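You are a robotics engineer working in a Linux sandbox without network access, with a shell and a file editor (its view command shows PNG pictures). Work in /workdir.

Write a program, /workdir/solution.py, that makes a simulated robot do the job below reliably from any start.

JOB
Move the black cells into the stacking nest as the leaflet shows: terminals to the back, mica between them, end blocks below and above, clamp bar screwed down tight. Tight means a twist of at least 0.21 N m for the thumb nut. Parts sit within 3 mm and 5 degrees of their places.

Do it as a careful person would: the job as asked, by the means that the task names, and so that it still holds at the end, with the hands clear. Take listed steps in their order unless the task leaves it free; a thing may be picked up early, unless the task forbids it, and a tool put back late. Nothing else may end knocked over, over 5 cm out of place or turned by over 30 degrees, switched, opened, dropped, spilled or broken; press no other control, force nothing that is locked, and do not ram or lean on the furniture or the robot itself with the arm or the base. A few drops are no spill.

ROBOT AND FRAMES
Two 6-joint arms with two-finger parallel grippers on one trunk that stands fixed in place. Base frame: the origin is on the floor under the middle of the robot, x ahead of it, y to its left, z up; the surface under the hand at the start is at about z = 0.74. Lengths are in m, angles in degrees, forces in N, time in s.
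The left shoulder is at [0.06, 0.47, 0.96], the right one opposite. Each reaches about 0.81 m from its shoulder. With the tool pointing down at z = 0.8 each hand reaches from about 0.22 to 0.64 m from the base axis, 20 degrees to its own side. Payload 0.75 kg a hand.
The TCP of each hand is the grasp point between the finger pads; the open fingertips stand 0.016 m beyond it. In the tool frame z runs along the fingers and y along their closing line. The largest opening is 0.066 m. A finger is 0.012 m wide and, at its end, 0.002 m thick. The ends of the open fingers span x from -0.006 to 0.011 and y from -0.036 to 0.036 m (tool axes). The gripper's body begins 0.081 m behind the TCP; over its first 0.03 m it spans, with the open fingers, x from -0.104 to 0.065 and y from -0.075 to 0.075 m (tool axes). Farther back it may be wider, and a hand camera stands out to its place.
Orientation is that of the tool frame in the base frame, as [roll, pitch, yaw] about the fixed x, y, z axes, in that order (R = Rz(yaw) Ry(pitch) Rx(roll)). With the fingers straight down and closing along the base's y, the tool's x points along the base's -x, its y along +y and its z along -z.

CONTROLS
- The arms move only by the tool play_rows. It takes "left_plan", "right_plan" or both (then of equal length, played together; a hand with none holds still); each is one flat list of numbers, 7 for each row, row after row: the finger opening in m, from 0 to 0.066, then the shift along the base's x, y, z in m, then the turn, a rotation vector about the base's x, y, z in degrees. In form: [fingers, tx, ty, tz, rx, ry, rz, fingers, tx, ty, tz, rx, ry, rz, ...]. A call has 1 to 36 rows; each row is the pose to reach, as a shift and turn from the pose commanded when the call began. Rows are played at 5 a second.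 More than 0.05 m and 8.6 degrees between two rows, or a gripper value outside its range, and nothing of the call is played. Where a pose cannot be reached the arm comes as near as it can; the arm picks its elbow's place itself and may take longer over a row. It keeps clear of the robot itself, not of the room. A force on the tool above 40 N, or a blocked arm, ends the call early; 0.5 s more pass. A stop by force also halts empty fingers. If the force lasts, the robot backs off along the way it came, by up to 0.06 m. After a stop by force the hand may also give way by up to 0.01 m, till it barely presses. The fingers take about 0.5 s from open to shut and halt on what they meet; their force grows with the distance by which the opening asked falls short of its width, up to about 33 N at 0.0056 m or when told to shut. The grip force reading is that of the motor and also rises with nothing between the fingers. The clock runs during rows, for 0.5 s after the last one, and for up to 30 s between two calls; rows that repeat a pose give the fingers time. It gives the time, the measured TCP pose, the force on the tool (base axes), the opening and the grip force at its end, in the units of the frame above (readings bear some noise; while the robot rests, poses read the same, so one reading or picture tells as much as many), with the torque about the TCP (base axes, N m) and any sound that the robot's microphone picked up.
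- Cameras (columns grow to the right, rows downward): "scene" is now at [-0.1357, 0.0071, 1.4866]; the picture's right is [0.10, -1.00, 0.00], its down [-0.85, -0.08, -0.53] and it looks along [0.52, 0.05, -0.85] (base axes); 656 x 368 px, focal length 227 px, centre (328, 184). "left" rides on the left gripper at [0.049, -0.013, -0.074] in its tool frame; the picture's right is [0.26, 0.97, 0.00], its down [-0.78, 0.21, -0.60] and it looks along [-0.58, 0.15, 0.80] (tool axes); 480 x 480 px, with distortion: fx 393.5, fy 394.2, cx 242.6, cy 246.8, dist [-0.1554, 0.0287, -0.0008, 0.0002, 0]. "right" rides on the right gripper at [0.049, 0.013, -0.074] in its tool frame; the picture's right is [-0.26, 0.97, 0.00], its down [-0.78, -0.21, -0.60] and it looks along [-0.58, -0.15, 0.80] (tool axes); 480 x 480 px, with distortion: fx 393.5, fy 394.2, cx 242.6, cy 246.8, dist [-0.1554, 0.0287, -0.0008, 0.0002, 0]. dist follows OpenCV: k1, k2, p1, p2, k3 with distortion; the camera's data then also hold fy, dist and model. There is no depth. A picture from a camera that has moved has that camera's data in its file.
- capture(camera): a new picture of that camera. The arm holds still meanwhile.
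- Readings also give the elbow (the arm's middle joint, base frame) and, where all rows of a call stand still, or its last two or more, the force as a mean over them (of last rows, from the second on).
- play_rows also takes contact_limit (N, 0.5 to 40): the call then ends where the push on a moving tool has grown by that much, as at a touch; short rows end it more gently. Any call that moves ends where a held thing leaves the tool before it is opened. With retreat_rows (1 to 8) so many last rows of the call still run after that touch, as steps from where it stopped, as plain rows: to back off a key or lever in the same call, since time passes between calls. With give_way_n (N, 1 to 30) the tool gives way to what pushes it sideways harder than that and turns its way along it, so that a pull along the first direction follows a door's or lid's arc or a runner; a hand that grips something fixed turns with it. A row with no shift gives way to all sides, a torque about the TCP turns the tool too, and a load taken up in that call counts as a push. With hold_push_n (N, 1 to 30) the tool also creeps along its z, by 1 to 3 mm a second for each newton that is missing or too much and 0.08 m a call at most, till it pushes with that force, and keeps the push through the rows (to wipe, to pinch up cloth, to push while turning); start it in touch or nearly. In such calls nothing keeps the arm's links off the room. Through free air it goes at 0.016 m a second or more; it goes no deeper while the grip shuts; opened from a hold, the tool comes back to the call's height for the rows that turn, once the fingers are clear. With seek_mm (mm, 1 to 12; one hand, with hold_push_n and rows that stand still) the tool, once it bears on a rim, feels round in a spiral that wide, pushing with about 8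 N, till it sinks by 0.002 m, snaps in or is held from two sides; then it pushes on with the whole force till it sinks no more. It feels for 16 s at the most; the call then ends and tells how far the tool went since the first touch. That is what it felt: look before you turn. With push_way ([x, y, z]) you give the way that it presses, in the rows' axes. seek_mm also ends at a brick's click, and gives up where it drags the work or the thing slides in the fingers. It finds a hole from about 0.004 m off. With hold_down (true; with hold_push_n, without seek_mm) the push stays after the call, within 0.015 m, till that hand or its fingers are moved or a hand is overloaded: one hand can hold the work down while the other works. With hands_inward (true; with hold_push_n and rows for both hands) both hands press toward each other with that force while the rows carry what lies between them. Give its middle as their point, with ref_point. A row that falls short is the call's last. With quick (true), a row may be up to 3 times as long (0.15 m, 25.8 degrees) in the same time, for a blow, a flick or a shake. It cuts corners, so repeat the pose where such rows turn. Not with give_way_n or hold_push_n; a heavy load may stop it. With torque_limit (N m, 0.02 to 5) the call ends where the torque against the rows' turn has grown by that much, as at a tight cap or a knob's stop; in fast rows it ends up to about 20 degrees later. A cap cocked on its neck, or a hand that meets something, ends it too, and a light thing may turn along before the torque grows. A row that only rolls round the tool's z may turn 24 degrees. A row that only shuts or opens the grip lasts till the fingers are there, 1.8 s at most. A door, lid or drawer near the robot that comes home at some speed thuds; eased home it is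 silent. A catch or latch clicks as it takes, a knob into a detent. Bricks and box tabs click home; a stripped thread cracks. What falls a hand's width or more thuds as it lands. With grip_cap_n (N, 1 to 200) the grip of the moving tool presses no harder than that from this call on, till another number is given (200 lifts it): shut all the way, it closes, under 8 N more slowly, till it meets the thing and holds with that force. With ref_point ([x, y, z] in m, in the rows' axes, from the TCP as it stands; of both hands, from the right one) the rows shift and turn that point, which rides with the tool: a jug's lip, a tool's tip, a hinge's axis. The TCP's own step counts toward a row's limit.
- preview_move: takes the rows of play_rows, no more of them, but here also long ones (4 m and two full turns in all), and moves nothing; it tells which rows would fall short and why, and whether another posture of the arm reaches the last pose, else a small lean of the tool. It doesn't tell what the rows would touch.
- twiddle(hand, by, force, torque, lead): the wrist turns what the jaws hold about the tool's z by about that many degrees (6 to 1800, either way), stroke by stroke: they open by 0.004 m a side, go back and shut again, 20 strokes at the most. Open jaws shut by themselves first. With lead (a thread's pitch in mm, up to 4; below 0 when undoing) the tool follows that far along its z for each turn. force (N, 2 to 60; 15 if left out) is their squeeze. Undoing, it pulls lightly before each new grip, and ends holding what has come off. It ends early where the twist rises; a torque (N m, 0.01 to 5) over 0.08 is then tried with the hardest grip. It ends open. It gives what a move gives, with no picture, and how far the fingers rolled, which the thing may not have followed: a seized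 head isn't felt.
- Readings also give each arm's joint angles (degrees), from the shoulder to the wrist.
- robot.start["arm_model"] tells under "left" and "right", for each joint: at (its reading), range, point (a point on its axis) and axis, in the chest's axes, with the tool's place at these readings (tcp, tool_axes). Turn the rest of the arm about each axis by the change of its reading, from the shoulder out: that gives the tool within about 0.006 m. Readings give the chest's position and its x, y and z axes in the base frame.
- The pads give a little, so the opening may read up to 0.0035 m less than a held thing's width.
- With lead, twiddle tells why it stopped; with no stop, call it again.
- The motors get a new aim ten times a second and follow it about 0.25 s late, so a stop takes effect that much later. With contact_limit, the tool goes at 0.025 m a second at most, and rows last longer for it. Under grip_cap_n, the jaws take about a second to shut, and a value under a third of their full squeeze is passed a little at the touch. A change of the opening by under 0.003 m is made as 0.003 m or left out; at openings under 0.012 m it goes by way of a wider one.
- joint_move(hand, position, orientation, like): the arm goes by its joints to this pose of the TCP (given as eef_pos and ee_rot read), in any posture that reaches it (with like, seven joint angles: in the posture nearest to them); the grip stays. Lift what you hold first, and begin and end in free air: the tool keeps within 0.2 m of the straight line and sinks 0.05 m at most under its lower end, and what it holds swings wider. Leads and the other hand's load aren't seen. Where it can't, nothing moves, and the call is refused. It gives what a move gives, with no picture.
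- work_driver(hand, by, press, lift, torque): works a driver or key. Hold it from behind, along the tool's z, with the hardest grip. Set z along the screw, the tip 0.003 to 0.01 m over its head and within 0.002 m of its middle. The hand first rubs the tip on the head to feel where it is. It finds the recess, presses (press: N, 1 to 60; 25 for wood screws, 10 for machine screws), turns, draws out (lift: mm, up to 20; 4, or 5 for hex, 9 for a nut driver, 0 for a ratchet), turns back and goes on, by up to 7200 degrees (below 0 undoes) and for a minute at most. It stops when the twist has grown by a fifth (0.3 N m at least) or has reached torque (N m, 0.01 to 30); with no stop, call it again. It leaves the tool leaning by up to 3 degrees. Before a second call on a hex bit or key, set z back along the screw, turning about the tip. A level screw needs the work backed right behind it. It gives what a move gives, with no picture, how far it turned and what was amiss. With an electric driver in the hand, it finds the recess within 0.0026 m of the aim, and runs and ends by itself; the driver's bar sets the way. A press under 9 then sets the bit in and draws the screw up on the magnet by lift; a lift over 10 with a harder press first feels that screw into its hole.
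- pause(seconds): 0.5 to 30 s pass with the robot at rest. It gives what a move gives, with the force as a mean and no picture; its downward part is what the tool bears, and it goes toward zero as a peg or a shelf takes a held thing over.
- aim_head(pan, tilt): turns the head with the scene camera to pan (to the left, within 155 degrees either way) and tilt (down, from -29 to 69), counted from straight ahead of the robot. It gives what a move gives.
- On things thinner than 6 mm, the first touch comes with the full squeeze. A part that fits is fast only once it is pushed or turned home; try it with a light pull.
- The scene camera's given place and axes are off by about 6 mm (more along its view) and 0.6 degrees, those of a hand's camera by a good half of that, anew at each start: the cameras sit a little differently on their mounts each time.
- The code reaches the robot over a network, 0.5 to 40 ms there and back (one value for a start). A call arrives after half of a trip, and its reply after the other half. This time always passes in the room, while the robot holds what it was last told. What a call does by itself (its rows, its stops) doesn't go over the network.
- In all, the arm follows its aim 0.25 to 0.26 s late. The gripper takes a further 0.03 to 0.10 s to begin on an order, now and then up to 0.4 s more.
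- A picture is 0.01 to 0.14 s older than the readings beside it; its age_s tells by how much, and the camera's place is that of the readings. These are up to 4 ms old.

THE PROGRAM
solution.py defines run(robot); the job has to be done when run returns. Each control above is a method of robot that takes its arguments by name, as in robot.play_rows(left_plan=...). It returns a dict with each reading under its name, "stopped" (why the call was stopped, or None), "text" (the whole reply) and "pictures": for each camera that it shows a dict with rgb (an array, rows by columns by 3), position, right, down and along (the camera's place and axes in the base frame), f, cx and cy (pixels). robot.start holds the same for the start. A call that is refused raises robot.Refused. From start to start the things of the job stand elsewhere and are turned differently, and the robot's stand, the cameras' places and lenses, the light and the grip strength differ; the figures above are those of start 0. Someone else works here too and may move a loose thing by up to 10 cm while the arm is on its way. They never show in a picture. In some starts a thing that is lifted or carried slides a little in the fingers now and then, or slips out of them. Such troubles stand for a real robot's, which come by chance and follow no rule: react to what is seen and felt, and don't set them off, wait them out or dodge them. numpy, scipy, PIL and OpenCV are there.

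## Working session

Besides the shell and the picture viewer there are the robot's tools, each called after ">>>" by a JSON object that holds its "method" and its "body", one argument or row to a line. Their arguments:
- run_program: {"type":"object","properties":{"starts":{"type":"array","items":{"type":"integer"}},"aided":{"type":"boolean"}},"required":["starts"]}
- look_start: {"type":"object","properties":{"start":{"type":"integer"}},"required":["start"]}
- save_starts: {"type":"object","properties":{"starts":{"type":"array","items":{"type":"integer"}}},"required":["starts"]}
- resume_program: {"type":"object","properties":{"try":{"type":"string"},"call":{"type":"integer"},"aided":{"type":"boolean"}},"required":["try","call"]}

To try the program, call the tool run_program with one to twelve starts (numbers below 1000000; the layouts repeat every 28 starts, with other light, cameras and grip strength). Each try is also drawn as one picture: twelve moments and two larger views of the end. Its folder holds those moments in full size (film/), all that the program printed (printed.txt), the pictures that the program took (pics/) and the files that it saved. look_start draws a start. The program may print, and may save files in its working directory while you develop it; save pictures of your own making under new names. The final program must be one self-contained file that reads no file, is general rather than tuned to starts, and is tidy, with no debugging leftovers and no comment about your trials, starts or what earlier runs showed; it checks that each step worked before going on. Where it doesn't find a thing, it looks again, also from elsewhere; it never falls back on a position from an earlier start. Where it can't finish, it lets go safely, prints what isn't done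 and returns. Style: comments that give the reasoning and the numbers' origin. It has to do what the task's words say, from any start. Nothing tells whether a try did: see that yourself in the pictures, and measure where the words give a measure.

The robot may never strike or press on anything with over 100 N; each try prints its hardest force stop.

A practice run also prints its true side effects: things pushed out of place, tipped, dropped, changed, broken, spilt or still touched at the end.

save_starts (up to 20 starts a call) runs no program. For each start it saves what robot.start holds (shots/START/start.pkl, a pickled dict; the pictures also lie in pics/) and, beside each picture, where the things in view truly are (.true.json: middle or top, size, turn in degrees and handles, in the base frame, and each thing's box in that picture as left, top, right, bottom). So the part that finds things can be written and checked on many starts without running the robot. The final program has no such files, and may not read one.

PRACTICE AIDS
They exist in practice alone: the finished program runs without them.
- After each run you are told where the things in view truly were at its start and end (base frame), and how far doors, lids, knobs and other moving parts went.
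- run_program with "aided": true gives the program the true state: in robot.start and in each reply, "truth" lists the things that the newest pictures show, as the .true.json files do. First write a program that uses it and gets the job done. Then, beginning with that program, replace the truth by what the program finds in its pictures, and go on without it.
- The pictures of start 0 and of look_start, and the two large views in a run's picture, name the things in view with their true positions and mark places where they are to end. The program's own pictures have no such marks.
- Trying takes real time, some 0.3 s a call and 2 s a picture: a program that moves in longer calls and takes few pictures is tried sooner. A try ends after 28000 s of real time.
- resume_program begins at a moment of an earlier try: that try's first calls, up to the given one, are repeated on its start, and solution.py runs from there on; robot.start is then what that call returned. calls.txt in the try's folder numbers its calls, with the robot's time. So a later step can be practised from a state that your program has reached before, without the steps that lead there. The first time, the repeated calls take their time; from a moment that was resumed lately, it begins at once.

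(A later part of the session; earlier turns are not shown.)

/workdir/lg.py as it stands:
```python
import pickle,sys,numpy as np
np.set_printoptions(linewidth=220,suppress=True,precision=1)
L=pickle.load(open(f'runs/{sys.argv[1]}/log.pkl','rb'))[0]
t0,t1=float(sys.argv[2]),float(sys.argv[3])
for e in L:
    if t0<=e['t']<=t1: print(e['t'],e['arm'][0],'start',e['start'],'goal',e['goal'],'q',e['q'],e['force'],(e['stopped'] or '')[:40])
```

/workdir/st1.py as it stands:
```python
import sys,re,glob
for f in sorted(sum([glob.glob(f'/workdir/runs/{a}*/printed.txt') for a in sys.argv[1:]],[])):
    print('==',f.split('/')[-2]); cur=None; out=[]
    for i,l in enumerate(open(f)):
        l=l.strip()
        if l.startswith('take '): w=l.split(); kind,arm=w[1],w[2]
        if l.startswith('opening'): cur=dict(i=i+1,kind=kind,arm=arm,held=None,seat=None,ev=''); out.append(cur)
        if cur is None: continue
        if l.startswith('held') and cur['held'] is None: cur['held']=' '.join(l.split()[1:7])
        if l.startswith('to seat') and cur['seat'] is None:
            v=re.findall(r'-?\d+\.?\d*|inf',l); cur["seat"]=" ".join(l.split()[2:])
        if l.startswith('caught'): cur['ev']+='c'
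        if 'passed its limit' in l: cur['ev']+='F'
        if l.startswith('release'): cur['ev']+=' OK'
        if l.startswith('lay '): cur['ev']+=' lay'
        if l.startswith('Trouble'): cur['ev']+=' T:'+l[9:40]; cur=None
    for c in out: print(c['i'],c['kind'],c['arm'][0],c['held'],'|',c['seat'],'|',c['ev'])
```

```bash
cd /workdir; python3 st1.py 030_start57 030_start82; grep -n "Trouble" runs/030_start*/printed.txt | cut -c1-230
```

```text
== 030_start57
79 block r lean29.4 tilt0.1 yaw0.2 x0.1 al-46.1 d-4.7 | 9.0 [ -4. 16. -10. 4. 180.] fall 11 |  OK
104 cell l None | None |  T:stopped while lifting the cell:
136 cell l lean-20.9 tilt0.9 yaw179.9 x0.1 al-14.4 d-4.2 | 11.5 [ -4. -16. -6. -12. 0.] fall 57 |  OK
159 mica r lean12.3 tilt-0.1 yaw-0.5 x0.1 al23.4 d-4.8 | 6.4 [-14. 8. -14. 0. 180.] fall 41 |  OK
185 cell l lean-23.9 tilt3.3 yaw-179.6 x0.4 al3.3 d-2.5 | 6.4 [-3. -8. -4.5 0. 0. ] fall 45 |  OK
208 mica r lean11.9 tilt0.1 yaw0.6 x0.1 al22.7 d-5.5 | 4.4 [-14. 8. -14. 0. 180.] fall 25 |  OK
231 cell l lean-26.8 tilt2.8 yaw-179.8 x0.3 al-0.2 d-2.1 | 4.1 [-2. -8. -3. 0. 0.] fall 29 |  OK
258 mica r lean18.2 tilt0.3 yaw179.1 x-0.1 al-16.0 d-2.5 | 2.4 [-14. 4. -14. 0. 0.] fall 13 |  OK
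280 cell l lean-27.1 tilt0.3 yaw179.9 x-0.1 al-0.9 d-5.8 | 3.1 [-4. -8. -6. 0. 0.] fall 17 |  OK
302 mica r lean-26.9 tilt-0.6 yaw180.0 x-0.2 al-0.3 d-3.3 | 1.5 [ -7. 8. -7. 0. 180.] fall 9 |  OK
328 cell l lean-2.5 tilt1.5 yaw-0.4 x-0.7 al0.7 d-4.4 | inf [0. 0. 0. 0. 0.] fall 0 |  lay
344 cell l lean-33.1 tilt0.7 yaw-179.6 x0.0 al-12.6 d-5.4 | 1.7 [ 0. -12. 0. 0. 0.] fall 13 |  OK
366 mica r lean-35.7 tilt-0.1 yaw-179.9 x-0.2 al-11.3 d-4.5 | 1.1 [ 0. 8. 0. 0. 180.] fall 9 |  OK
388 cell l lean-0.0 tilt3.0 yaw0.3 x-0.9 al1.5 d-5.0 | inf [0. 0. 0. 0. 0.] fall 0 |  lay
404 cell l lean-42.2 tilt0.9 yaw178.8 x-0.0 al-25.2 d-1.9 | 1.0 [ 0. -8. 0. 0. 0.] fall 8 |  OK
425 block r lean-31.4 tilt0.3 yaw-0.1 x-0.1 al-37.4 d0.1 | 0.8 [0. 0. 0. 0. 0.] fall 5 |  OK
447 bar l lean-36.1 tilt0.9 yaw-179.6 x0.3 al46.0 d1.5 | 0.0 [0. 0. 0. 0. 0.] fall 1 |  OK
480 nut l lean-17.5 tilt-0.0 yaw-0.4 x-0.1 al-1.5 d0.1 | 0.0 [ 0. 0. 0. 0. 195.] fall 1 | c OK T:a nut isn't on its stud
574 nut l None | None |  T:stopped while lifting the nut: 
606 nut l None | None |  T:stopped while lifting the nut: 
638 nut l None | None |  T:stopped while lifting the nut: 
670 nut l None | None |  T:stopped while lifting the nut: 
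702 nut l None | None |  T:stopped while lifting the nut: 
734 nut l None | None |  T:stopped while lifting the nut: 
768 nut l None | None |  T:stopped while lifting the nut: 
800 nut l None | None |  T:stopped while lifting the nut: 
832 nut l None | None |  T:stopped while lifting the nut: 
864 nut l None | None |  T:stopped while lifting the nut: 
896 nut l None | None |  T:stopped while lifting the nut: 
928 nut l None | None |  T:stopped while lifting the nut: 
== 030_start82
111 nut l lean46.7 tilt-1.1 yaw-0.0 x1.1 al-8.4 d-7.0 | None |  lay
133 block l lean-24.5 tilt-0.3 yaw179.4 x-0.2 al16.0 d-4.7 | 10.3 [0. 0. 0. 8. 0.] fall 57 |  lay
151 block l lean29.5 tilt0.1 yaw-179.6 x-0.0 al49.8 d-4.1 | 1.1 [ 0. 0. 0. 0. 180.] fall 9 |  OK
178 cell l lean27.1 tilt-0.1 yaw-0.0 x1.7 al-42.0 d-3.9 | 0.7 [0. 0. 0. 0. 0.] fall 1 |  OK
204 mica r lean-4.9 tilt-0.4 yaw178.9 x-0.1 al59.7 d-1.3 | inf [0. 0. 0. 0. 0.] fall 0 |  lay
224 mica l lean11.6 tilt0.6 yaw-0.5 x-0.2 al-30.6 d-4.3 | 1.4 [ -3.5 -12. -3.5 -4. 0. ] fall 8 |  OK
248 cell l lean-3.5 tilt-1.2 yaw-179.2 x-0.2 al17.1 d-4.0 | 1.6 [-1. -8. -1.5 0. 0. ] fall 13 |  OK
271 mica r lean14.8 tilt-0.3 yaw-179.0 x-0.1 al-61.2 d-2.8 | inf [0. 0. 0. 0. 0.] fall 0 |  lay
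287 mica l lean-6.2 tilt0.3 yaw180.0 x0.1 al11.1 d-2.1 | 0.9 [ 0. -8. 0. 0. 0.] fall 5 |  OK
310 cell l lean-6.3 tilt-1.1 yaw179.6 x-0.2 al12.0 d-4.8 | 0.7 [ 0. -8. 0. 0. 0.] fall 1 |  OK
333 mica r lean14.7 tilt0.1 yaw179.8 x-0.1 al-62.2 d-3.2 | inf [0. 0. 0. 0. 0.] fall 0 |  lay
349 mica l lean-18.3 tilt-0.5 yaw180.0 x0.1 al0.0 d-4.4 | 0.3 [0. 0. 0. 0. 0.] fall 6 |  OK
372 cell l lean-18.0 tilt0.2 yaw180.0 x-0.1 al1.3 d-4.7 | 0.0 [0. 0. 0. 0. 0.] fall 1 |  OK
397 mica r lean0.0 tilt0.0 yaw0.3 x0.0 al0.3 d-4.0 | inf [0. 0. 0. 0. 0.] fall 0 |  lay
415 mica l lean-30.4 tilt0.7 yaw179.9 x0.1 al-12.3 d-4.8 | 0.3 [0. 0. 0. 0. 0.] fall 7 |  OK
437 cell l lean-23.9 tilt0.2 yaw179.8 x-0.1 al-6.0 d-3.3 | 0.0 [0. 0. 0. 0. 0.] fall 1 |  OK
461 mica r lean-11.8 tilt-0.1 yaw180.0 x-0.1 al11.8 d-3.0 | inf [0. 0. 0. 0. 0.] fall 0 |  lay
477 mica l lean-30.5 tilt0.1 yaw-179.9 x0.1 al-7.1 d-2.7 | 0.2 [0. 0. 0. 0. 0.] fall 5 |  OK
499 cell l lean26.5 tilt-2.1 yaw-0.2 x0.1 al-20.4 d-5.0 | 0.1 [0. 0. 0. 0. 0.] fall 2 |  OK
521 block r lean49.1 tilt-1.4 yaw-0.8 x0.0 al61.2 d-2.2 | 8.2 [ 0. 16. 0. 0. 180.] fall 41 |  lay
537 block l lean-27.1 tilt-0.8 yaw-0.5 x0.2 al-13.5 d-5.0 | 0.1 [ 0. 0. 0. 0. 180.] fall 3 |  OK
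558 bar l lean-24.1 tilt-0.0 yaw179.8 x0.1 al-14.2 d-2.2 | 0.0 [0. 0. 0. 0. 0.] fall 1 |  OK
586 nut l lean1.1 tilt0.5 yaw-0.4 x-0.1 al0.7 d0.8 | 0.0 [0. 0. 0. 0. 0.] fall 1 |  OK
640 nut l lean-32.6 tilt0.5 yaw0.6 x-0.0 al1.1 d-0.2 | 0.0 [ 0. 0. 0. 0. 210.] fall 1 |  OKFF T:stopped while going back round 
runs/030_start57/printed.txt:106:Trouble: stopped while lifting the cell: stopped in row 6 (left hand): the held thing left the tool; the commanded pose is now the measured one
runs/030_start57/printed.txt:546:Trouble: a nut isn't on its stud
runs/030_start57/printed.txt:576:Trouble: stopped while lifting the nut: stopped in row 6 (left hand): the held thing left the tool; the commanded pose is now the measured one
runs/030_start57/printed.txt:578:Trouble: the left arm was stopped on its way: it fell short
runs/030_start57/printed.txt:608:Trouble: stopped while lifting the nut: stopped in row 6 (left hand): the held thing left the tool; the commanded pose is now the measured one
runs/030_start57/printed.txt:610:Trouble: the left arm was stopped on its way: it fell short
runs/030_start57/printed.txt:640:Trouble: stopped while lifting the nut: stopped in row 5 (left hand): the held thing left the tool; the commanded pose is now the measured one
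runs/030_start57/printed.txt:642:Trouble: the left arm was stopped on its way: it fell short
runs/030_start57/printed.txt:672:Trouble: stopped while lifting the nut: stopped in row 6 (left hand): the held thing left the tool; the commanded pose is now the measured one
runs/030_start57/printed.txt:674:Trouble: the left arm was stopped on its way: it fell short
runs/030_start57/printed.txt:704:Trouble: stopped while lifting the nut: stopped in row 6 (left hand): the held thing left the tool; the commanded pose is now the measured one
runs/030_start57/printed.txt:706:Trouble: the left arm was stopped on its way: it fell short
runs/030_start57/printed.txt:736:Trouble: stopped while lifting the nut: stopped in row 5 (left hand): the held thing left the tool; the commanded pose is now the measured one
runs/030_start57/printed.txt:738:Trouble: the left arm was stopped on its way: it fell short
runs/030_start57/printed.txt:770:Trouble: stopped while lifting the nut: stopped in row 5 (left hand): the held thing left the tool; the commanded pose is now the measured one
runs/030_start57/printed.txt:772:Trouble: the left arm was stopped on its way: it fell short
runs/030_start57/printed.txt:802:Trouble: stopped while lifting the nut: stopped in row 6 (left hand): the held thing left the tool; the commanded pose is now the measured one
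runs/030_start57/printed.txt:804:Trouble: the left arm was stopped on its way: it fell short
runs/030_start57/printed.txt:834:Trouble: stopped while lifting the nut: stopped in row 6 (left hand): the held thing left the tool; the commanded pose is now the measured one
runs/030_start57/printed.txt:836:Trouble: the left arm was stopped on its way: it fell short
runs/030_start57/printed.txt:866:Trouble: stopped while lifting the nut: stopped in row 6 (left hand): the held thing left the tool; the commanded pose is now the measured one
runs/030_start57/printed.txt:868:Trouble: the left arm was stopped on its way: it fell short
runs/030_start57/printed.txt:898:Trouble: stopped while lifting the nut: stopped in row 5 (left hand): the held thing left the tool; the commanded pose is now the measured one
runs/030_start57/printed.txt:900:Trouble: the left arm was stopped on its way: it fell short
runs/030_start57/printed.txt:930:Trouble: stopped while lifting the nut: stopped in row 5 (left hand): the held thing left the tool; the commanded pose is now the measured one
runs/030_start57/printed.txt:932:Trouble: the left arm was stopped on its way: it fell short
runs/030_start59/printed.txt:208:Trouble: the cell has slipped out
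runs/030_start59/printed.txt:468:Trouble: the fingers didn't get down beside the block
runs/030_start59/printed.txt:497:Trouble: the fingers didn't get down beside the block
runs/030_start73/printed.txt:587:Trouble: a nut isn't where it was
runs/030_start73/printed.txt:652:Trouble: no nut is to be found
runs/030_start79/printed.txt:355:Trouble: stopped while lifting the cell: stopped in row 6 (right hand): the held thing left the tool; the commanded pose is now the measured one
runs/030_start79/printed.txt:389:Trouble: stopped while lifting the cell: stopped in row 6 (right hand): the held thing left the tool; the commanded pose is now the measured one
runs/030_start82/printed.txt:74:Trouble: a nut isn't where it was
runs/030_start82/printed.txt:703:Trouble: stopped while going back round a nut: stopped in row 4 (right hand): the force on the tool passed its limit at 45 N (the readings are from after the stop); the commanded pose is now the me
```

```bash
cd /workdir && sed -n 474,612p runs/030_start57/printed.txt | grep -v "^      head" | cut -c1-200
```

```text
CHECKPOINT 14 call 434 t=1050.0,1004.6 cpu=413
  look133 c436 left fix 157/219 d=[ 1.3 -1.6 -1.8 -0.1 -0.3  0.2] | 60/60 d=[ 0.2 -0.  -0.2  0.   0.   0.3]
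    take nut left lean-18.0 tilt0.0 yaw78.0 x-0.0 al0.0 d0.0 off [ 1.3  3.3 33.7  0.1  0.3  0.2]
  look134 c439 left fix 163/220 d=[ 0.5 -0.   0.2  0.1 -0.1 -0.2] | 60/60 d=[ 0.3  0.2 -0.3  0.  -0.1 -0. ]
    take nut left lean-18.0 tilt0.0 yaw78.0 x0.0 al0.0 d-0.0 off [ 0.7  0.5 19.8  0.1  0.1  0. ]
    at grip [ 1.1 -0.6  0.3 -0.5 -0.2 -0. ] touch False F[1.0, -1.1, 1.1] T[0.01, 0.07, 0.02] 
    opening 0.0287 25.1
  look135 c443 left fix 102/148 d=[-0.9 -0.1  0.5  0.1  0.1  0.3] | 52/54 d=[-0.5  0.1  0.1  0.1  0.  -0.3]
    held lean-17.5 tilt-0.0 yaw-0.4 x-0.1 al-1.5 d0.1 at [-174.1, 157.0, 43.9, 0.4, 0.3, 77.8] 0.0287
    to seat 0.0 [  0.   0.   0.   0. 195.] fall 1
  look136 c445 left fix 374/387 d=[-0.1  0.9  0.8 -0.1  0.1 -0.2] | 42/43 d=[-0.1 -0.  -0.  -0.   0.  -0. ]
    held lean-17.5 tilt-0.0 yaw-0.4 x-0.1 al-1.4 d0.1 at [-1.5, 98.1, 196.2, 0.2, -0.3, -165.4] 0.0287
  look137 c448 left fix 372/387 d=[-0.3 -0.  -0.1  0.   0.  -0. ] | 44/45 d=[-0.  0. -0.  0.  0. -0.]
    held lean-17.5 tilt-0.0 yaw-0.4 x-0.1 al-1.4 d0.1 at [-0.5, 95.9, 185.1, -0.1, -0.1, -165.1] 0.0287
  look138 c452 left fix 371/388 d=[ 0.1  0.1 -0.1 -0.   0.   0. ] | 43/43 d=[ 0. -0. -0. -0. -0. -0.]
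    held lean-17.5 tilt-0.0 yaw-0.4 x-0.1 al-1.4 d0.1 at [-0.4, 95.2, 187.6, 0.2, -0.0, -165.3] 0.0287
  look139 c455 left fix 378/389 d=[-0.2 -0.1  0.1 -0.   0.  -0. ] | 42/43 d=[ 0. -0. -0. -0.  0. -0.]
    held lean-17.5 tilt-0.0 yaw-0.4 x-0.1 al-1.4 d0.1 at [0.2, 95.4, 187.0, 0.2, 0.0, -165.0] 0.0287
  look140 c458 left fix 380/392 d=[ 0.3 -0.   0.2 -0.  -0.1  0. ] | 44/45 d=[ 0. -0.  0. -0. -0. -0.]
    held lean-17.5 tilt-0.0 yaw-0.4 x-0.1 al-1.4 d0.1 at [0.1, 96.3, 187.0, 0.0, 0.1, -164.9] 0.0287
      lower [ 1.2  0.1  5.7 -0.2 -0.4  0.2] F[7.1, -4.1, 1.2] T[0.09, 0.05, -0.02] 
      lower [ 0.  -2.3  4.8 -0.8 -0.5 -0.1] F[1.4, -0.8, 6.6] T[-0.02, -0.07, 0.01] 
      lower [-0.1 -2.2  4.7 -0.7 -0.5 -0.1] F[0.7, -1.9, 7.0] T[-0.13, -0.11, 0.04] 
  look141 c462 left fix 378/393 d=[-0.2 -0.2 -0.2  0.   0.   0. ] | 53/57 d=[ 0.1 -0.  -0.5 -0.  -1.5  0. ]
    held lean-19.0 tilt0.0 yaw-0.3 x-0.0 al-1.4 d-0.5 at [-0.4, 93.5, 180.6, -0.7, 0.2, -165.1] 0.0286
    entered -1 5 [-0.5 -3.5  5.1  0.7 -0.  -0.1]
    caught
  look142 c467 left fix 391/406 d=[ 0.1  0.3 -0.1  0.   0.  -0. ] | 52/52 d=[-0.  0. -0. -0. -0.  0.]
    held lean-19.0 tilt0.0 yaw-0.3 x-0.1 al-1.3 d-0.5 at [-0.8, 96.7, 185.6, -0.0, -0.2, -165.1] 0.0286
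      lower [ 0.9  0.   1.5 -0.1 -0.3 -0.1] F[0.1, -1.1, 0.7] T[0.05, 0.08, -0.02] 
  look143 c469 left fix 361/382 d=[-0.   0.1 -0.   0.   0.   0. ] | 56/56 d=[ 0.  0.  0. -0. -0.  0.]
    held lean-19.0 tilt0.0 yaw-0.3 x-0.1 al-1.4 d-0.5 at [0.7, 95.8, 177.2, 0.1, 0.2, -165.1] 0.0286
    entered 3 5 [ 0.7 -1.2  1.7 -0.1 -0.2 -0.1]
    release [0.7, 95.8, 177.2, 0.1, 0.2, -165.1] F[0.1, -1.1, 0.7] T[0.05, 0.08, -0.02]  room [14.1] [ -33.    54.3   39.3  -14.2   74.4 -132.7]
  look144 c472 left fix 450/464 d=[ 0.  -0.1  0.4 -0.  -0.  -0. ] | 53/55 d=[-0.1 -0.2 -0.   0.  -0.   0. ]
    rests [-0.1, 96.8, 174.5, -0.0, 0.0, -165.0] 0.88
CHECKPOINT 15 call 473 t=1098.8,1004.6 cpu=422
  look145 c475 left fix 149/161 d=[-0.4 -1.4  1.3  0.1 -0.2 -0. ] | 49/61 d=[-0.3  0.4 -0.2 -0.5  0.2  0. ]
    nut [-0.3, 97.2, 174.3, 0.4, -0.3, -164.9] 0.7424242424242424
  look146 c477 left fix 157/181 d=[-0.   0.  -0.2  0.   0.   0. ] | 50/51 d=[-0.3 -0.3  0.2  0.  -0.   0. ]
    nut [-0.6, 96.9, 174.5, 0.4, -0.3, -164.9] 0.8928571428571429
    stroke 0 F[-3.4, 1.0, -1.2] T[-0.15, -0.08, 0.12]  [ 0.4  0.2 -1.2  0.   0.1  0.4]
  look147 c483 left fix 171/193 d=[-0.1 -0.  -0.1  0.1 -0.   0.1] | 24/28 d=[-1.3 -1.2  2.1  4.2 -5.2  0.6]
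    nut [-1.9, 95.6, 176.1, -2.3, 5.8, -164.4] 0.7272727272727273
    stroke 1 F[-4.9, 2.0, -0.9] T[0.01, 0.05, 0.15]  [ 2.   3.2 -1.   0.3  0.2  0.7]
    stroke 2 F[-5.4, 2.4, -0.5] T[0.11, 0.05, 0.11]  [ 1.7  3.2 -1.8  0.3  0.   0.5]
    stroke 3 F[-5.7, 3.0, -0.9] T[-0.08, -0.09, 0.16]  [ 2.   3.7 -1.   0.2 -0.1  0.1]
    stroke 4 F[-6.4, 2.4, -2.1] T[-0.06, 0.06, 0.12]  [ 1.8  2.6 -0.2  0.3 -0.   0.6]
  look148 c502 left fix 157/179 d=[ 0.  -0.2 -0.1 -0.   0.   0. ] | 23/30 d=[-0.   0.1  0.2 -0.1  0.  -0. ]
    nut [-1.9, 95.7, 174.4, -2.2, 5.8, -164.5] 0.6571428571428571
    stroke 5 F[-5.8, 2.4, -2.2] T[-0.14, -0.04, 0.14]  [ 1.9  2.9 -1.   0.3 -0.1  0.5]
    stroke 6 F[-5.3, 2.9, -0.4] T[0.04, -0.19, 0.1]  [ 2.3  2.6  0.2  0.1 -0.2 -0.2]
    stroke 7 F[-4.9, 1.3, -1.9] T[-0.13, -0.02, 0.1]  [ 1.8  2.7 -0.4  0.3 -0.   0.3]
    stroke 8 F[-5.4, 1.8, -0.1] T[0.06, -0.12, 0.06]  [ 2.3  2.8 -0.1  0.1 -0.1  0. ]
  look149 c519 left fix 161/186 d=[ 0.1 -0.2  0.2 -0.  -0.  -0. ] | 23/31 d=[ 0.1 -0.1 -0.  -0.2  0.  -0. ]
    nut [-1.8, 95.6, 172.6, -2.0, 5.7, -164.4] 0.6388888888888888
    stroke 9 F[-6.2, 2.6, -0.5] T[-0.04, -0.04, 0.12]  [ 2.3  3.1 -0.1  0.2 -0.   0.5]
    stroke 10 F[-7.3, 3.6, -0.2] T[0.03, 0.03, 0.06]  [ 2.1  2.6 -0.3  0.2 -0.1  0.2]
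    stroke 11 F[-6.9, 3.5, 0.4] T[-0.01, -0.16, 0.14]  [ 2.2  3.1 -0.5  0.2 -0.2 -0.1]
    stroke 12 F[-7.3, 3.0, 0.4] T[-0.1, -0.02, 0.1]  [ 2.2  2.2  0.   0.3 -0.2  0.2]
  look150 c536 left fix 164/188 d=[-0.  -0.1 -0.2  0.   0.  -0. ] | 20/36 d=[ 0.1 -0.3 -1.1  0.1 -0.   0. ]
    nut [-1.7, 95.3, 169.7, -2.1, 5.8, -164.4] 0.4878048780487805
    stroke 13 F[-8.8, 4.8, 0.5] T[-0.13, -0.11, 0.04]  [ 2.3  2.7  0.7  0.3 -0.1 -0.6]
    stroke 14 F[-7.7, 4.2, 0.0] T[-0.09, -0.09, 0.11]  [ 1.9  1.9  0.2  0.3 -0.3 -0.4]
    stroke 15 F[-7.8, 4.7, 0.1] T[-0.05, -0.18, 0.16]  [ 1.8  2.  -0.3  0.3 -0.2 -0.5]
    stroke 16 F[-12.8, 11.2, 2.6] T[0.07, -0.01, 0.0]  [ 4.  11.1 -0.2  0.7 -0.   0.3]
  look151 c553 left fix 152/180 d=[ 0.2 -0.1 -0.1 -0.  -0.   0. ] | 21/36 d=[-0.1  0.2  0.4  0.1  0.   0. ]
    nut [-1.8, 95.5, 168.2, -2.2, 5.8, -164.4] 0.5121951219512195
    STOP F[-11.1, 8.2, 2.4] T[0.03, 0.03, 0.02] stopped in row 7 (left hand): the torque grew by the amount asked; the commanded pose is now the measured one
    stroke 17 F[-10.5, 9.1, 1.9] T[-0.08, 0.0, -0.04]  [-20.8  -6.8   0.2   1.6   0.8 101.5]
  look152 c559 left fix 168/187 d=[ 0.   0.2 -0.2  0.   0.   0. ] | 18/36 d=[ 0.1 -0.1 -0.2  0.1  0.   0. ]
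    nut [-1.8, 95.5, 168.1, -2.2, 5.8, -164.4] 0.43902439024390244
Trouble: a nut isn't on its stud
  look153 c563 scene fix 472/510 d=[ 1.2  0.6 -4.2 -0.2 -0.2  0.1]
  look154 c565 left fix 370/444 d=[ 0.3 -0.1  0.4 -0.1 -0.2 -0.1] | 19/19 d=[ 2.7  1.2  0.1 -0.  -0.  -0.1]
  look155 c568 right fix 525/591 d=[-1.  -0.3 -0.7  0.1  0.2 -0. ] | 21/21 d=[-1.2  0.5  0.2 -0.2  0.2  0. ]
    missing []
CHECKPOINT 14 call 568 t=1423.1,1428.0 cpu=429
  look156 c571 left fix 372/436 d=[-0.1  0.   0.1 -0.  -0.  -0. ] | 20/20 d=[-0.2  0.1 -0.1 -0.1  0.  -0.1]
  look157 c573 left fix 505/524 d=[-0.5  0.4 -0.1 -0.   0.1  0. ] | 55/55 d=[-0.8 -0.2  0.8  0.   0.1  0.6]
    take nut left lean-18.0 tilt0.0 yaw0.0 x-0.0 al0.0 d0.0 off [ 0.3  1.2 26.8  0.2  0.4  0.7]
  look158 c577 left fix 492/517 d=[ 0.1  0.1  0.1  0.  -0.   0. ] | 58/58 d=[ 0.  -0.  -0.   0.   0.1 -0. ]
    take nut left lean-18.0 tilt0.0 yaw0.0 x-0.0 al0.0 d0.0 off [ 0.6  1.7 21.1  0.2  0.1  0.1]
    at grip [ 0.6 -0.7  0.7  0.2  0.  -0.1] touch False F[1.5, -1.6, 1.3] T[0.06, 0.05, -0.02] 
    opening 0.0288 25.1
    STOP F[-0.8, 0.6, -2.9] T[-0.08, -0.08, 0.04] stopped in row 6 (left hand): the held thing left the tool; the commanded pose is now the measured one
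Trouble: stopped while lifting the nut: stopped in row 6 (left hand): the held thing left the tool; the commanded pose is now the measured one
    STOP F[4.1, 1.2, 2.0] T[0.04, 0.1, 0.0] 
Trouble: the left arm was stopped on its way: it fell short
  look159 c589 scene fix 477/510 d=[ 0.9  0.6 -4.3 -0.1 -0.2  0.1]
  look160 c591 left fix 366/433 d=[-0.  -0.6  0.7 -0.1 -0.2 -0.2] | 16/16 d=[ 0.7  0.2 -0.  -0.1  0.1 -0. ]
  look161 c594 right fix 512/583 d=[-0.1  0.1 -0.   0.   0.  -0. ] | 21/21 d=[-0.  -0.1  0.1  0.   0.1  0. ]
    missing []
CHECKPOINT 14 call 594 t=1486.8,1491.7 cpu=433
  look162 c597 left fix 361/438 d=[ 0.1 -0.2 -0.1  0.  -0.  -0. ] | 16/16 d=[-0.3  0.4 -0.1  0.  -0.  -0.1]
  look163 c599 left fix 498/522 d=[-0.4  0.5  0.3 -0.   0.1 -0. ] | 56/56 d=[-0.5 -0.5  0.6  0.   0.2  0.4]
    take nut left lean-18.0 tilt0.0 yaw0.0 x0.0 al0.0 d0.0 off [ 2.1  0.  32.3  0.3  0.5  0.3]
  look164 c603 left fix 498/517 d=[ 0.1  0.1 -0.2  0.   0.   0. ] | 56/57 d=[ 0.1 -0.1 -0.  -0.1  0.1 -0.1]
    take nut left lean-18.0 tilt0.0 yaw0.0 x-0.0 al-0.0 d0.0 off [ 0.3  1.1 21.2  0.   0.   0. ]
    at grip [-0.4  0.2  0.8  0.1 -0.2  0. ] touch False F[1.4, -0.9, 1.0] T[0.08, 0.01, 0.02] 
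    opening 0.0288 24.9
    STOP F[-0.1, 0.3, -2.7] T[-0.04, -0.06, 0.03] stopped in row 6 (left hand): the held thing left the tool; the commanded pose is now the measured one
Trouble: stopped while lifting the nut: stopped in row 6 (left hand): the held thing left the tool; the commanded pose is now the measured one
    STOP F[3.9, -0.1, 1.2] T[0.01, 0.1, 0.02] 
Trouble: the left arm was stopped on its way: it fell short
```

```bash
cd /workdir && sed -n 672,703p runs/030_start82/printed.txt | cut -c1-220; python3 lg.py 030_start57 1440 1475 | cut -c1-230; grep -n "" runs/030_start57/calls.txt | sed -n 578,590p | cut -c1-260
```

```text
    stroke 8 F[-7.1, -7.7, 1.3] T[0.14, 0.04, 0.05]  [-3.9  4.2  2.1  0.3  0.3  0.4]
  look193 c731 right fix 321/345 d=[ 0.1 -0.  -0.1  0.   0.  -0. ] | 38/55 d=[ 0.1  0.  -0.1  0.  -0.1 -0. ]
    nut [-0.4, -99.9, 172.6, 2.8, -1.8, -150.3] 0.6333333333333333
    stroke 9 F[-5.3, -5.6, 1.1] T[0.16, 0.03, 0.11]  [-3.3  4.2  0.9  0.5  0.3  0.5]
    stroke 10 F[-3.8, -6.1, -0.1] T[0.17, -0.11, 0.06]  [-4.1  4.1 -0.3  0.4  0.4  0.4]
    stroke 11 F[-6.8, -6.9, 2.2] T[0.17, 0.0, 0.08]  [-4.   4.3  1.4  0.3  0.3  0.4]
    stroke 12 F[-6.8, -7.6, 1.3] T[0.21, 0.03, 0.08]  [-4.6  4.4  1.1  0.5  0.4  0.3]
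  look194 c749 right fix 306/326 d=[-0.2 -0.  -0.1 -0.   0.   0. ] | 43/59 d=[ 0.1  0.1 -0.   0.  -0.1  0. ]
    nut [-0.3, -99.8, 171.4, 2.8, -1.7, -150.3] 0.671875
    stroke 13 F[-1.4, -1.2, -0.3] T[0.23, -0.04, 0.11]  [-3.6  4.1  2.1  0.6 -0.1  0.7]
    stroke 14 F[-2.8, -3.8, 0.5] T[0.18, 0.05, 0.1]  [-4.   4.1  1.1  0.6 -0.1  0.4]
    stroke 15 F[-4.1, -5.3, 1.7] T[0.16, 0.04, 0.09]  [-3.7  4.1  1.5  0.2  0.1  0.4]
    stroke 16 F[-6.2, -7.4, 2.0] T[0.12, 0.02, 0.13]  [-3.5  3.8  2.2  0.2  0.4  0.1]
  look195 c766 right fix 330/358 d=[ 0.1  0.1  0.1  0.  -0.  -0. ] | 35/50 d=[-0.2 -0.1 -0.  -0.1 -0.1 -0. ]
    nut [-0.6, -99.9, 170.2, 3.0, -1.6, -150.3] 0.6363636363636364
    stroke 17 F[-6.5, -7.8, 2.5] T[0.2, 0.04, 0.07]  [-3.8  4.2  0.4  0.6  0.3  0.3]
    stroke 18 F[-5.5, -5.5, 1.4] T[0.15, 0.0, 0.1]  [-4.1  4.5  0.6  0.5  0.3  0.3]
    stroke 19 F[-3.2, -3.9, 0.6] T[0.18, 0.07, 0.14]  [-3.4  4.6  0.4  0.5 -0.   0.4]
    stroke 20 F[-2.5, -4.0, 1.0] T[0.12, 0.06, 0.12]  [-3.4  4.4  0.2  0.5  0.1  0.4]
  look196 c786 right fix 325/353 d=[ 0.   0.1 -0.2 -0.  -0.  -0. ] | 47/58 d=[ 0.1 -0.4 -0.2  0.6  0.1 -0. ]
    nut [-0.5, -100.2, 168.8, 2.4, -1.4, -150.3] 0.746031746031746
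    stroke 21 F[-4.5, -4.4, 0.6] T[0.24, 0.05, 0.14]  [-5.2  4.4 -0.2  0.6  0.3  0.3]
    stroke 22 F[-4.3, -5.2, 1.3] T[0.13, 0.04, 0.11]  [-4.9  4.5  1.7  0.4  0.5  0.5]
    stroke 23 F[-4.7, -5.4, 1.6] T[0.18, 0.07, 0.09]  [-4.3  4.6  1.8  0.3  0.3  0.4]
    stroke 24 F[-7.1, -6.9, 1.5] T[0.16, 0.02, 0.08]  [-5.5  4.6  1.6  0.4  0.2  0.1]
  look197 c805 right fix 320/340 d=[-0.1 -0.1  0.3  0.  -0.   0. ] | 44/58 d=[ 0.2  0.8 -0.1  0.1 -0.2  0. ]
    nut [-0.3, -99.4, 167.6, 2.4, -1.2, -150.2] 0.6984126984126984
    stroke 25 F[-16.6, -16.4, 5.8] T[0.04, 0.1, -0.07]  [-10.4   3.6  -0.2  -0.4   1.   -0.2]
    STOP F[-13.8, -13.4, 7.8] T[-0.08, 0.03, 0.06] stopped in row 10 (right hand): the torque grew by the amount asked; the commanded pose is now the measured one
    stroke 26 F[-3.1, -3.4, -0.6] T[0.04, -0.01, -0.03] stopped (right hand): the held thing left the tool; the commanded pose is now the measured one [-10.3 -13.4  -6.6  -2.7   3.7  48.7]
    STOP F[1.0, -0.8, 0.7] T[-0.02, 0.1, 0.05] stopped in row 4 (right hand): the force on the tool passed its limit at 45 N (the readings are from after the stop); the commanded pose is now the measured one
Trouble: stopped while going back round a nut: stopped in row 4 (right hand): the force on the tool passed its limit at 45 N (the readings are from after the stop); the commanded pose is now the measured one
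1444.6 l start [-35.8  34.7  36.   -1.6 101.7   4.6] goal [ -33.2   55.    34.3  -13.3   79.5 -135.1] q [ -33.1   55.3   34.   -13.2   79.8 -134.8] [-5.4, 3.3, -0.5] 
1446.2 l start [ -33.2   55.4   33.8  -13.2   79.9 -134.9] goal [ -33.4   54.9   36.   -13.1   77.6 -135.3] q [ -33.4   54.9   36.2  -13.1   77.3 -135.7] [8.2, -5.3, 0.3] 
1447.2 l start [ -33.4   54.9   36.2  -13.1   77.3 -135.7] goal [ -33.4   54.9   36.   -13.1   77.6 -135.3] q [ -33.4   54.8   36.3  -13.2   77.9 -135.6] [0.3, -0.5, -1.4] 
1448.1 l start [ -33.4   54.8   36.3  -13.2   77.9 -135.6] goal [ -33.4   54.9   36.   -13.1   77.6 -135.3] q [ -33.4   54.8   36.1  -13.2   77.5 -135.2] [1.1, -0.4, -1.7] 
1450.2 l start [ -33.5   55.    35.7  -13.2   77.8 -135.3] goal [ -33.4   55.3   39.2  -13.3   74.3 -134.5] q [ -33.5   55.7   38.2  -13.1   74.9 -134.6] [1.5, -1.6, 1.3] 
1453.2 l start [ -33.4   55.7   38.3  -13.2   74.8 -134.6] goal [ -33.4   55.6   31.9  -12.8   81.2 -136. ] q [ -33.3   55.1   32.6  -12.7   80.8 -135.7] [-0.8, 0.6, -2.9] stopped in row 6 (left hand): the held t
1463.1 l start [ -33.    54.3   32.3  -12.8   80.8 -135.6] goal [ -33.    56.8   20.   -12.6   90.4 -137.6] q [ -33.2   56.5   19.9  -12.2   90.3 -137.5] [-6.7, 5.0, -3.9] 
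1467.2 l start [ -33.2   56.5   19.9  -12.2   90.3 -137.5] goal [  5.  -5. 105.  -0.  80.   0.] q [ -0.2   6.   90.   -4.6  81.9 -22.1] [4.1, 1.2, 2.0] it fell short
578:578 1450.2 s play_rows
579:579 1451.7 s play_rows
580:580 1453.2 s play_rows
581:581 1459.8 s joint_move
582:582 1461.2 s play_rows
583:583 1463.1 s play_rows
584:584 1467.2 s play_rows
585:585 1472.3 s joint_move
586:586 1473.6 s play_rows
587:587 1475.5 s play_rows
588:588 1477.7 s play_rows
589:589 1477.7 s capture
590:590 1482.1 s play_rows
```

```bash
cd /workdir && cat src/c_shapes.py | sed -n 1,60p; sed -n 120,201p src/g_find.py
```

```text
# ---------------------------------------------------------------------------
# Shapes, in mm, as measured in close pictures. The bench frame has its origin
# on the bench under the nest's middle, x to the back and y to the left. A part
# has its origin in its middle, x across it (a cell's terminals at +x), y along.
# ---------------------------------------------------------------------------
BENCH_Z = 0.74
NEST_FLOOR = 22 * MM
GUIDE_Y, GUIDE_TOP = 63.4 * MM, 151 * MM    # where the corner guides begin, and their height
STUD_Y, STUD_TOP = 97 * MM, 171 * MM
RAILS = (-160, -260, -335, -435)
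POCKETS = [(x, y) for y in (207, 380) for x in (-97, -7, 83)]
SIZE = {kind: np.array(size) * MM for kind, size in {
    "block": (52, 148, 12), "cell": (52, 148, 14), "mica": (52, 148, 3), "bar": (24, 220, 12),
    "nut": (30, 30, 18)}.items()}
STACK = ["block"] + ["cell", "mica"] * 5 + ["cell", "block"]


def fixture_solids():
    """Nest, feed plate with its pockets, and rails."""
    solids = [box((-69, 69), (-121, 123), (0, 8.6), "grey"), box((-152, 129), (123, 462), (0, 8.6), "grey"),
              box((-55, 55), (-117, 117), (8.6, 22.2), "metal")]
    for sx, sy in itertools.product((-1, 1), repeat=2):
        # A corner guide: two liners that leave 54 x 150 mm and flare at the top, a post and its gusset.
        side = [(x, y, z) for y in (63.4, 79.5) for x, z in ((27, 22), (32.2, 22), (32.2, 150.7), (30, 150.7), (27, 144))]
        end = [(x, y, z) for x in (16.4, 26.5) for y, z in ((74.7, 22), (79.8, 22), (79.8, 150.7), (77.6, 150.7), (74.7, 144))]
        post = list(itertools.product((32.2, 38.3), (63.5, 79.2), (22, 147.2)))
        gusset = [(x, y, z) for y in (69, 74) for x, z in ((38.3, 22), (53.8, 22), (38.3, 85))]
        solids += [Solid(np.array(points) * (sx, sy, 1) * MM, stuff)
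                   for points, stuff in ((side, "black"), (end, "black"), (post, "orange"), (gusset, "orange"))]
    for y in (-96.9, 96.9):
        solids += [cylinder(0, y, 8.5, (22, 144.3), "metal"), cylinder(0, y, 3.7, (144.3, 171), "metal")]
    for (x, y), s in itertools.product(POCKETS, (-1, 1)):
        solids += [box((x - 21.8, x + 21.2), (y + s * 52.8, y + s * 79.5), (8.6, 16), "orange"),
                   box((x - 21.8, x + 21.2), (y + s * 75.9, y + s * 79.5), (16, 20), "orange")]
    return solids + [box((-169.5, 144.5), (y - 4.5, y + 4.5), (0, 10), "metal") for y in RAILS]


FIXTURE = fixture_solids()
BENCH = [box((-220, 280), (-520, 520), (-30, 0), "green", False)]
SOLIDS = {
    "cell": [box((-26, 26), (-74, 74), (-7, 7), "black"), box((-18.4, 8.3), (-35.3, 35.3), (6, 7.1), "white"),
             box((17, 27), (30, 54), (-7, 7.1), "red"), box((17, 27), (-54, -30), (-7, 7.1), "white"),
             box((-26.2, -25), (-72, 72), (-5.5, 5.5), "grey")],
    "mica": [box((-26, 26), (-74, 74), (-1.5, 1.5), "tan")],
    "block": [box((-26, 26), (-74, 74), (-6, 6), "metal")],
    "bar": [box((-12, 12), (-110, 110), (-6, 6), "orange")]
           + [cylinder(0, y, 4.6, (5, 6.05), "black", sides=12) for y in (-96.9, 96.9)],
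    "nut": [cylinder(0, 0, 15, (-4.5, 9), "black"), cylinder(0, 0, 8.5, (-9, -4.5), "black")],
}


def finger_solids(opening):
    """The fingers in the tool's frame. They taper to their ends; farther up they only hide the view."""
    end = [(x, y, 15.7) for x in (-1, 9) for y in (0, 1.5)]
    middle = [(-14.9, 3.6, -25), (-14.9, 19, -25), (17, 5, -25), (17, 19.6, -25)]
    root = [(x, y, -42) for x in (-21.5, 21.5) for y in (5, 26)] + [(x, y, -72) for x in (-19, 19) for y in (7, 26)]
    return [Solid((np.array(points) * MM + (0, opening / 2, 0)) * (1, s, 1), "finger", outline)
            for s in (-1, 1) for points, outline in ((end + middle, True), (middle + root, False))]


def head_view(bench, picture):
    """Fit the head camera's view, and forget the parts that it clearly doesn't show in their places."""
    things = [Thing(SOLIDS[part.kind], part.T) for part in bench.parts]
    view = View(picture, things + [Thing(BENCH + FIXTURE, bench.T)], picture.T, np.eye(4), HEAD_DOUBT)
    view.search(16)
    view.fit()
    for part, thing in list(zip(bench.parts, things)):
        say('  head', part.kind, rel(bench, part.T), thing.matched, thing.seen)  # DEV
        if not bench.in_the_nest(part) and thing.seen > 20 and thing.share < 0.5:
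            bench.parts.remove(part)
            view.things.remove(thing)
    return view


def find_bench(bench):
    """Find the fixture with the head camera, and measure each hand's camera and each arm's errors against it."""
    for arm in bench.arms:
        bench.park(arm)
    for pan, tilt in ((0, 50), (15, 62), (-15, 40)):
        bench.robot.aim_head(pan=pan, tilt=tilt)
        picture = Picture(bench.robot.capture(camera="scene")["pictures"]["scene"])
        T = find_fixture(picture)
        if T is not None:
            break
    else:
        raise Trouble("the stacking nest isn't to be seen")
    bench.T = T
    view = head_view(bench, picture)
    for _ in range(2):                  # parts hide edges of the fixture, so the first fit, without them, is a little off
        bench.parts, view.things = [], view.fit().things[-1:]
        bench.backdrop = find_backdrop(bench, view)
        discover(bench, view, 8 * MM)
    bench.T = upright(picture.T @ inv(view.tool) @ T)
    bench.T[2, 3] = BENCH_Z
    for part in bench.parts:
        part.T = bench.T @ inv(T) @ part.T
    debug_view(bench, None, view, None)  # DEV
    for arm in bench.arms[::-1]:
        bench.go_and_see(arm, apply(bench.T, (-0.05, 0.18 * arm.side, 0)), calibrate=True)


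def look_closely(bench, part):
    """Look at a part with the nearer hand's camera, else with the other's. Returns whether it is there."""
    point = part.T[:3, 3]
    arms = sorted(bench.arms, key=lambda arm: np.linalg.norm(point - arm.shoulder))
    return any(bench.go_and_see(arm, point, part) and part.share > 0.45 for arm in arms)


def confirm(bench):
    """Look closely at each part that is only roughly known, and forget those that aren't there or are known twice."""
    for part in sorted(bench.loose(), key=lambda part: -part.T[1, 3]):
        if np.array_equal(part.sd, ROUGHLY) and not (
                look_closely(bench, part) and gaps(part.T, part.boxes, bench.obstacles(part, fixed=False))[0] > -6 * MM):
            say('not confirmed', part.kind, rel(bench, part.T))  # DEV
            bench.parts.remove(part)


def find_parts(bench, anew):
    """Find the missing parts, with the hands' cameras what the head camera doesn't show. anew: doubt all that is loose."""
    # A part that has slipped may also lie in the nest or across the guides.
    levels = [8 * MM, max([part.T[2, 3] + part.size[2] / 2 - BENCH_Z for part in bench.parts if part.placed] + [NEST_FLOOR]),
              GUIDE_TOP]
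    if anew:
        for arm in bench.arms:
            bench.park(arm)
        view = head_view(bench, Picture(bench.robot.capture(camera="scene")["pictures"]["scene"]))
        for level in levels:
            discover(bench, view, level)
        for part in bench.loose():
            part.sd = ROUGHLY
        debug_view(bench, None, view, None)  # DEV
    confirm(bench)
    left, right = bench.arms
    for arm, x, y in ((left, 110, 0), (left, 100, 300), (left, -120, 300), (left, -120, 50),
                      (right, 110, -50), (right, 100, -300), (right, -120, -300), (right, -120, 0)):
        view = missing(bench) and bench.go_and_see(arm, apply(bench.T, (x * MM, y * MM, 0)))
        for level in levels if view else ():
            discover(bench, view, level)
        confirm(bench)
    say('missing', missing(bench))  # DEV
```

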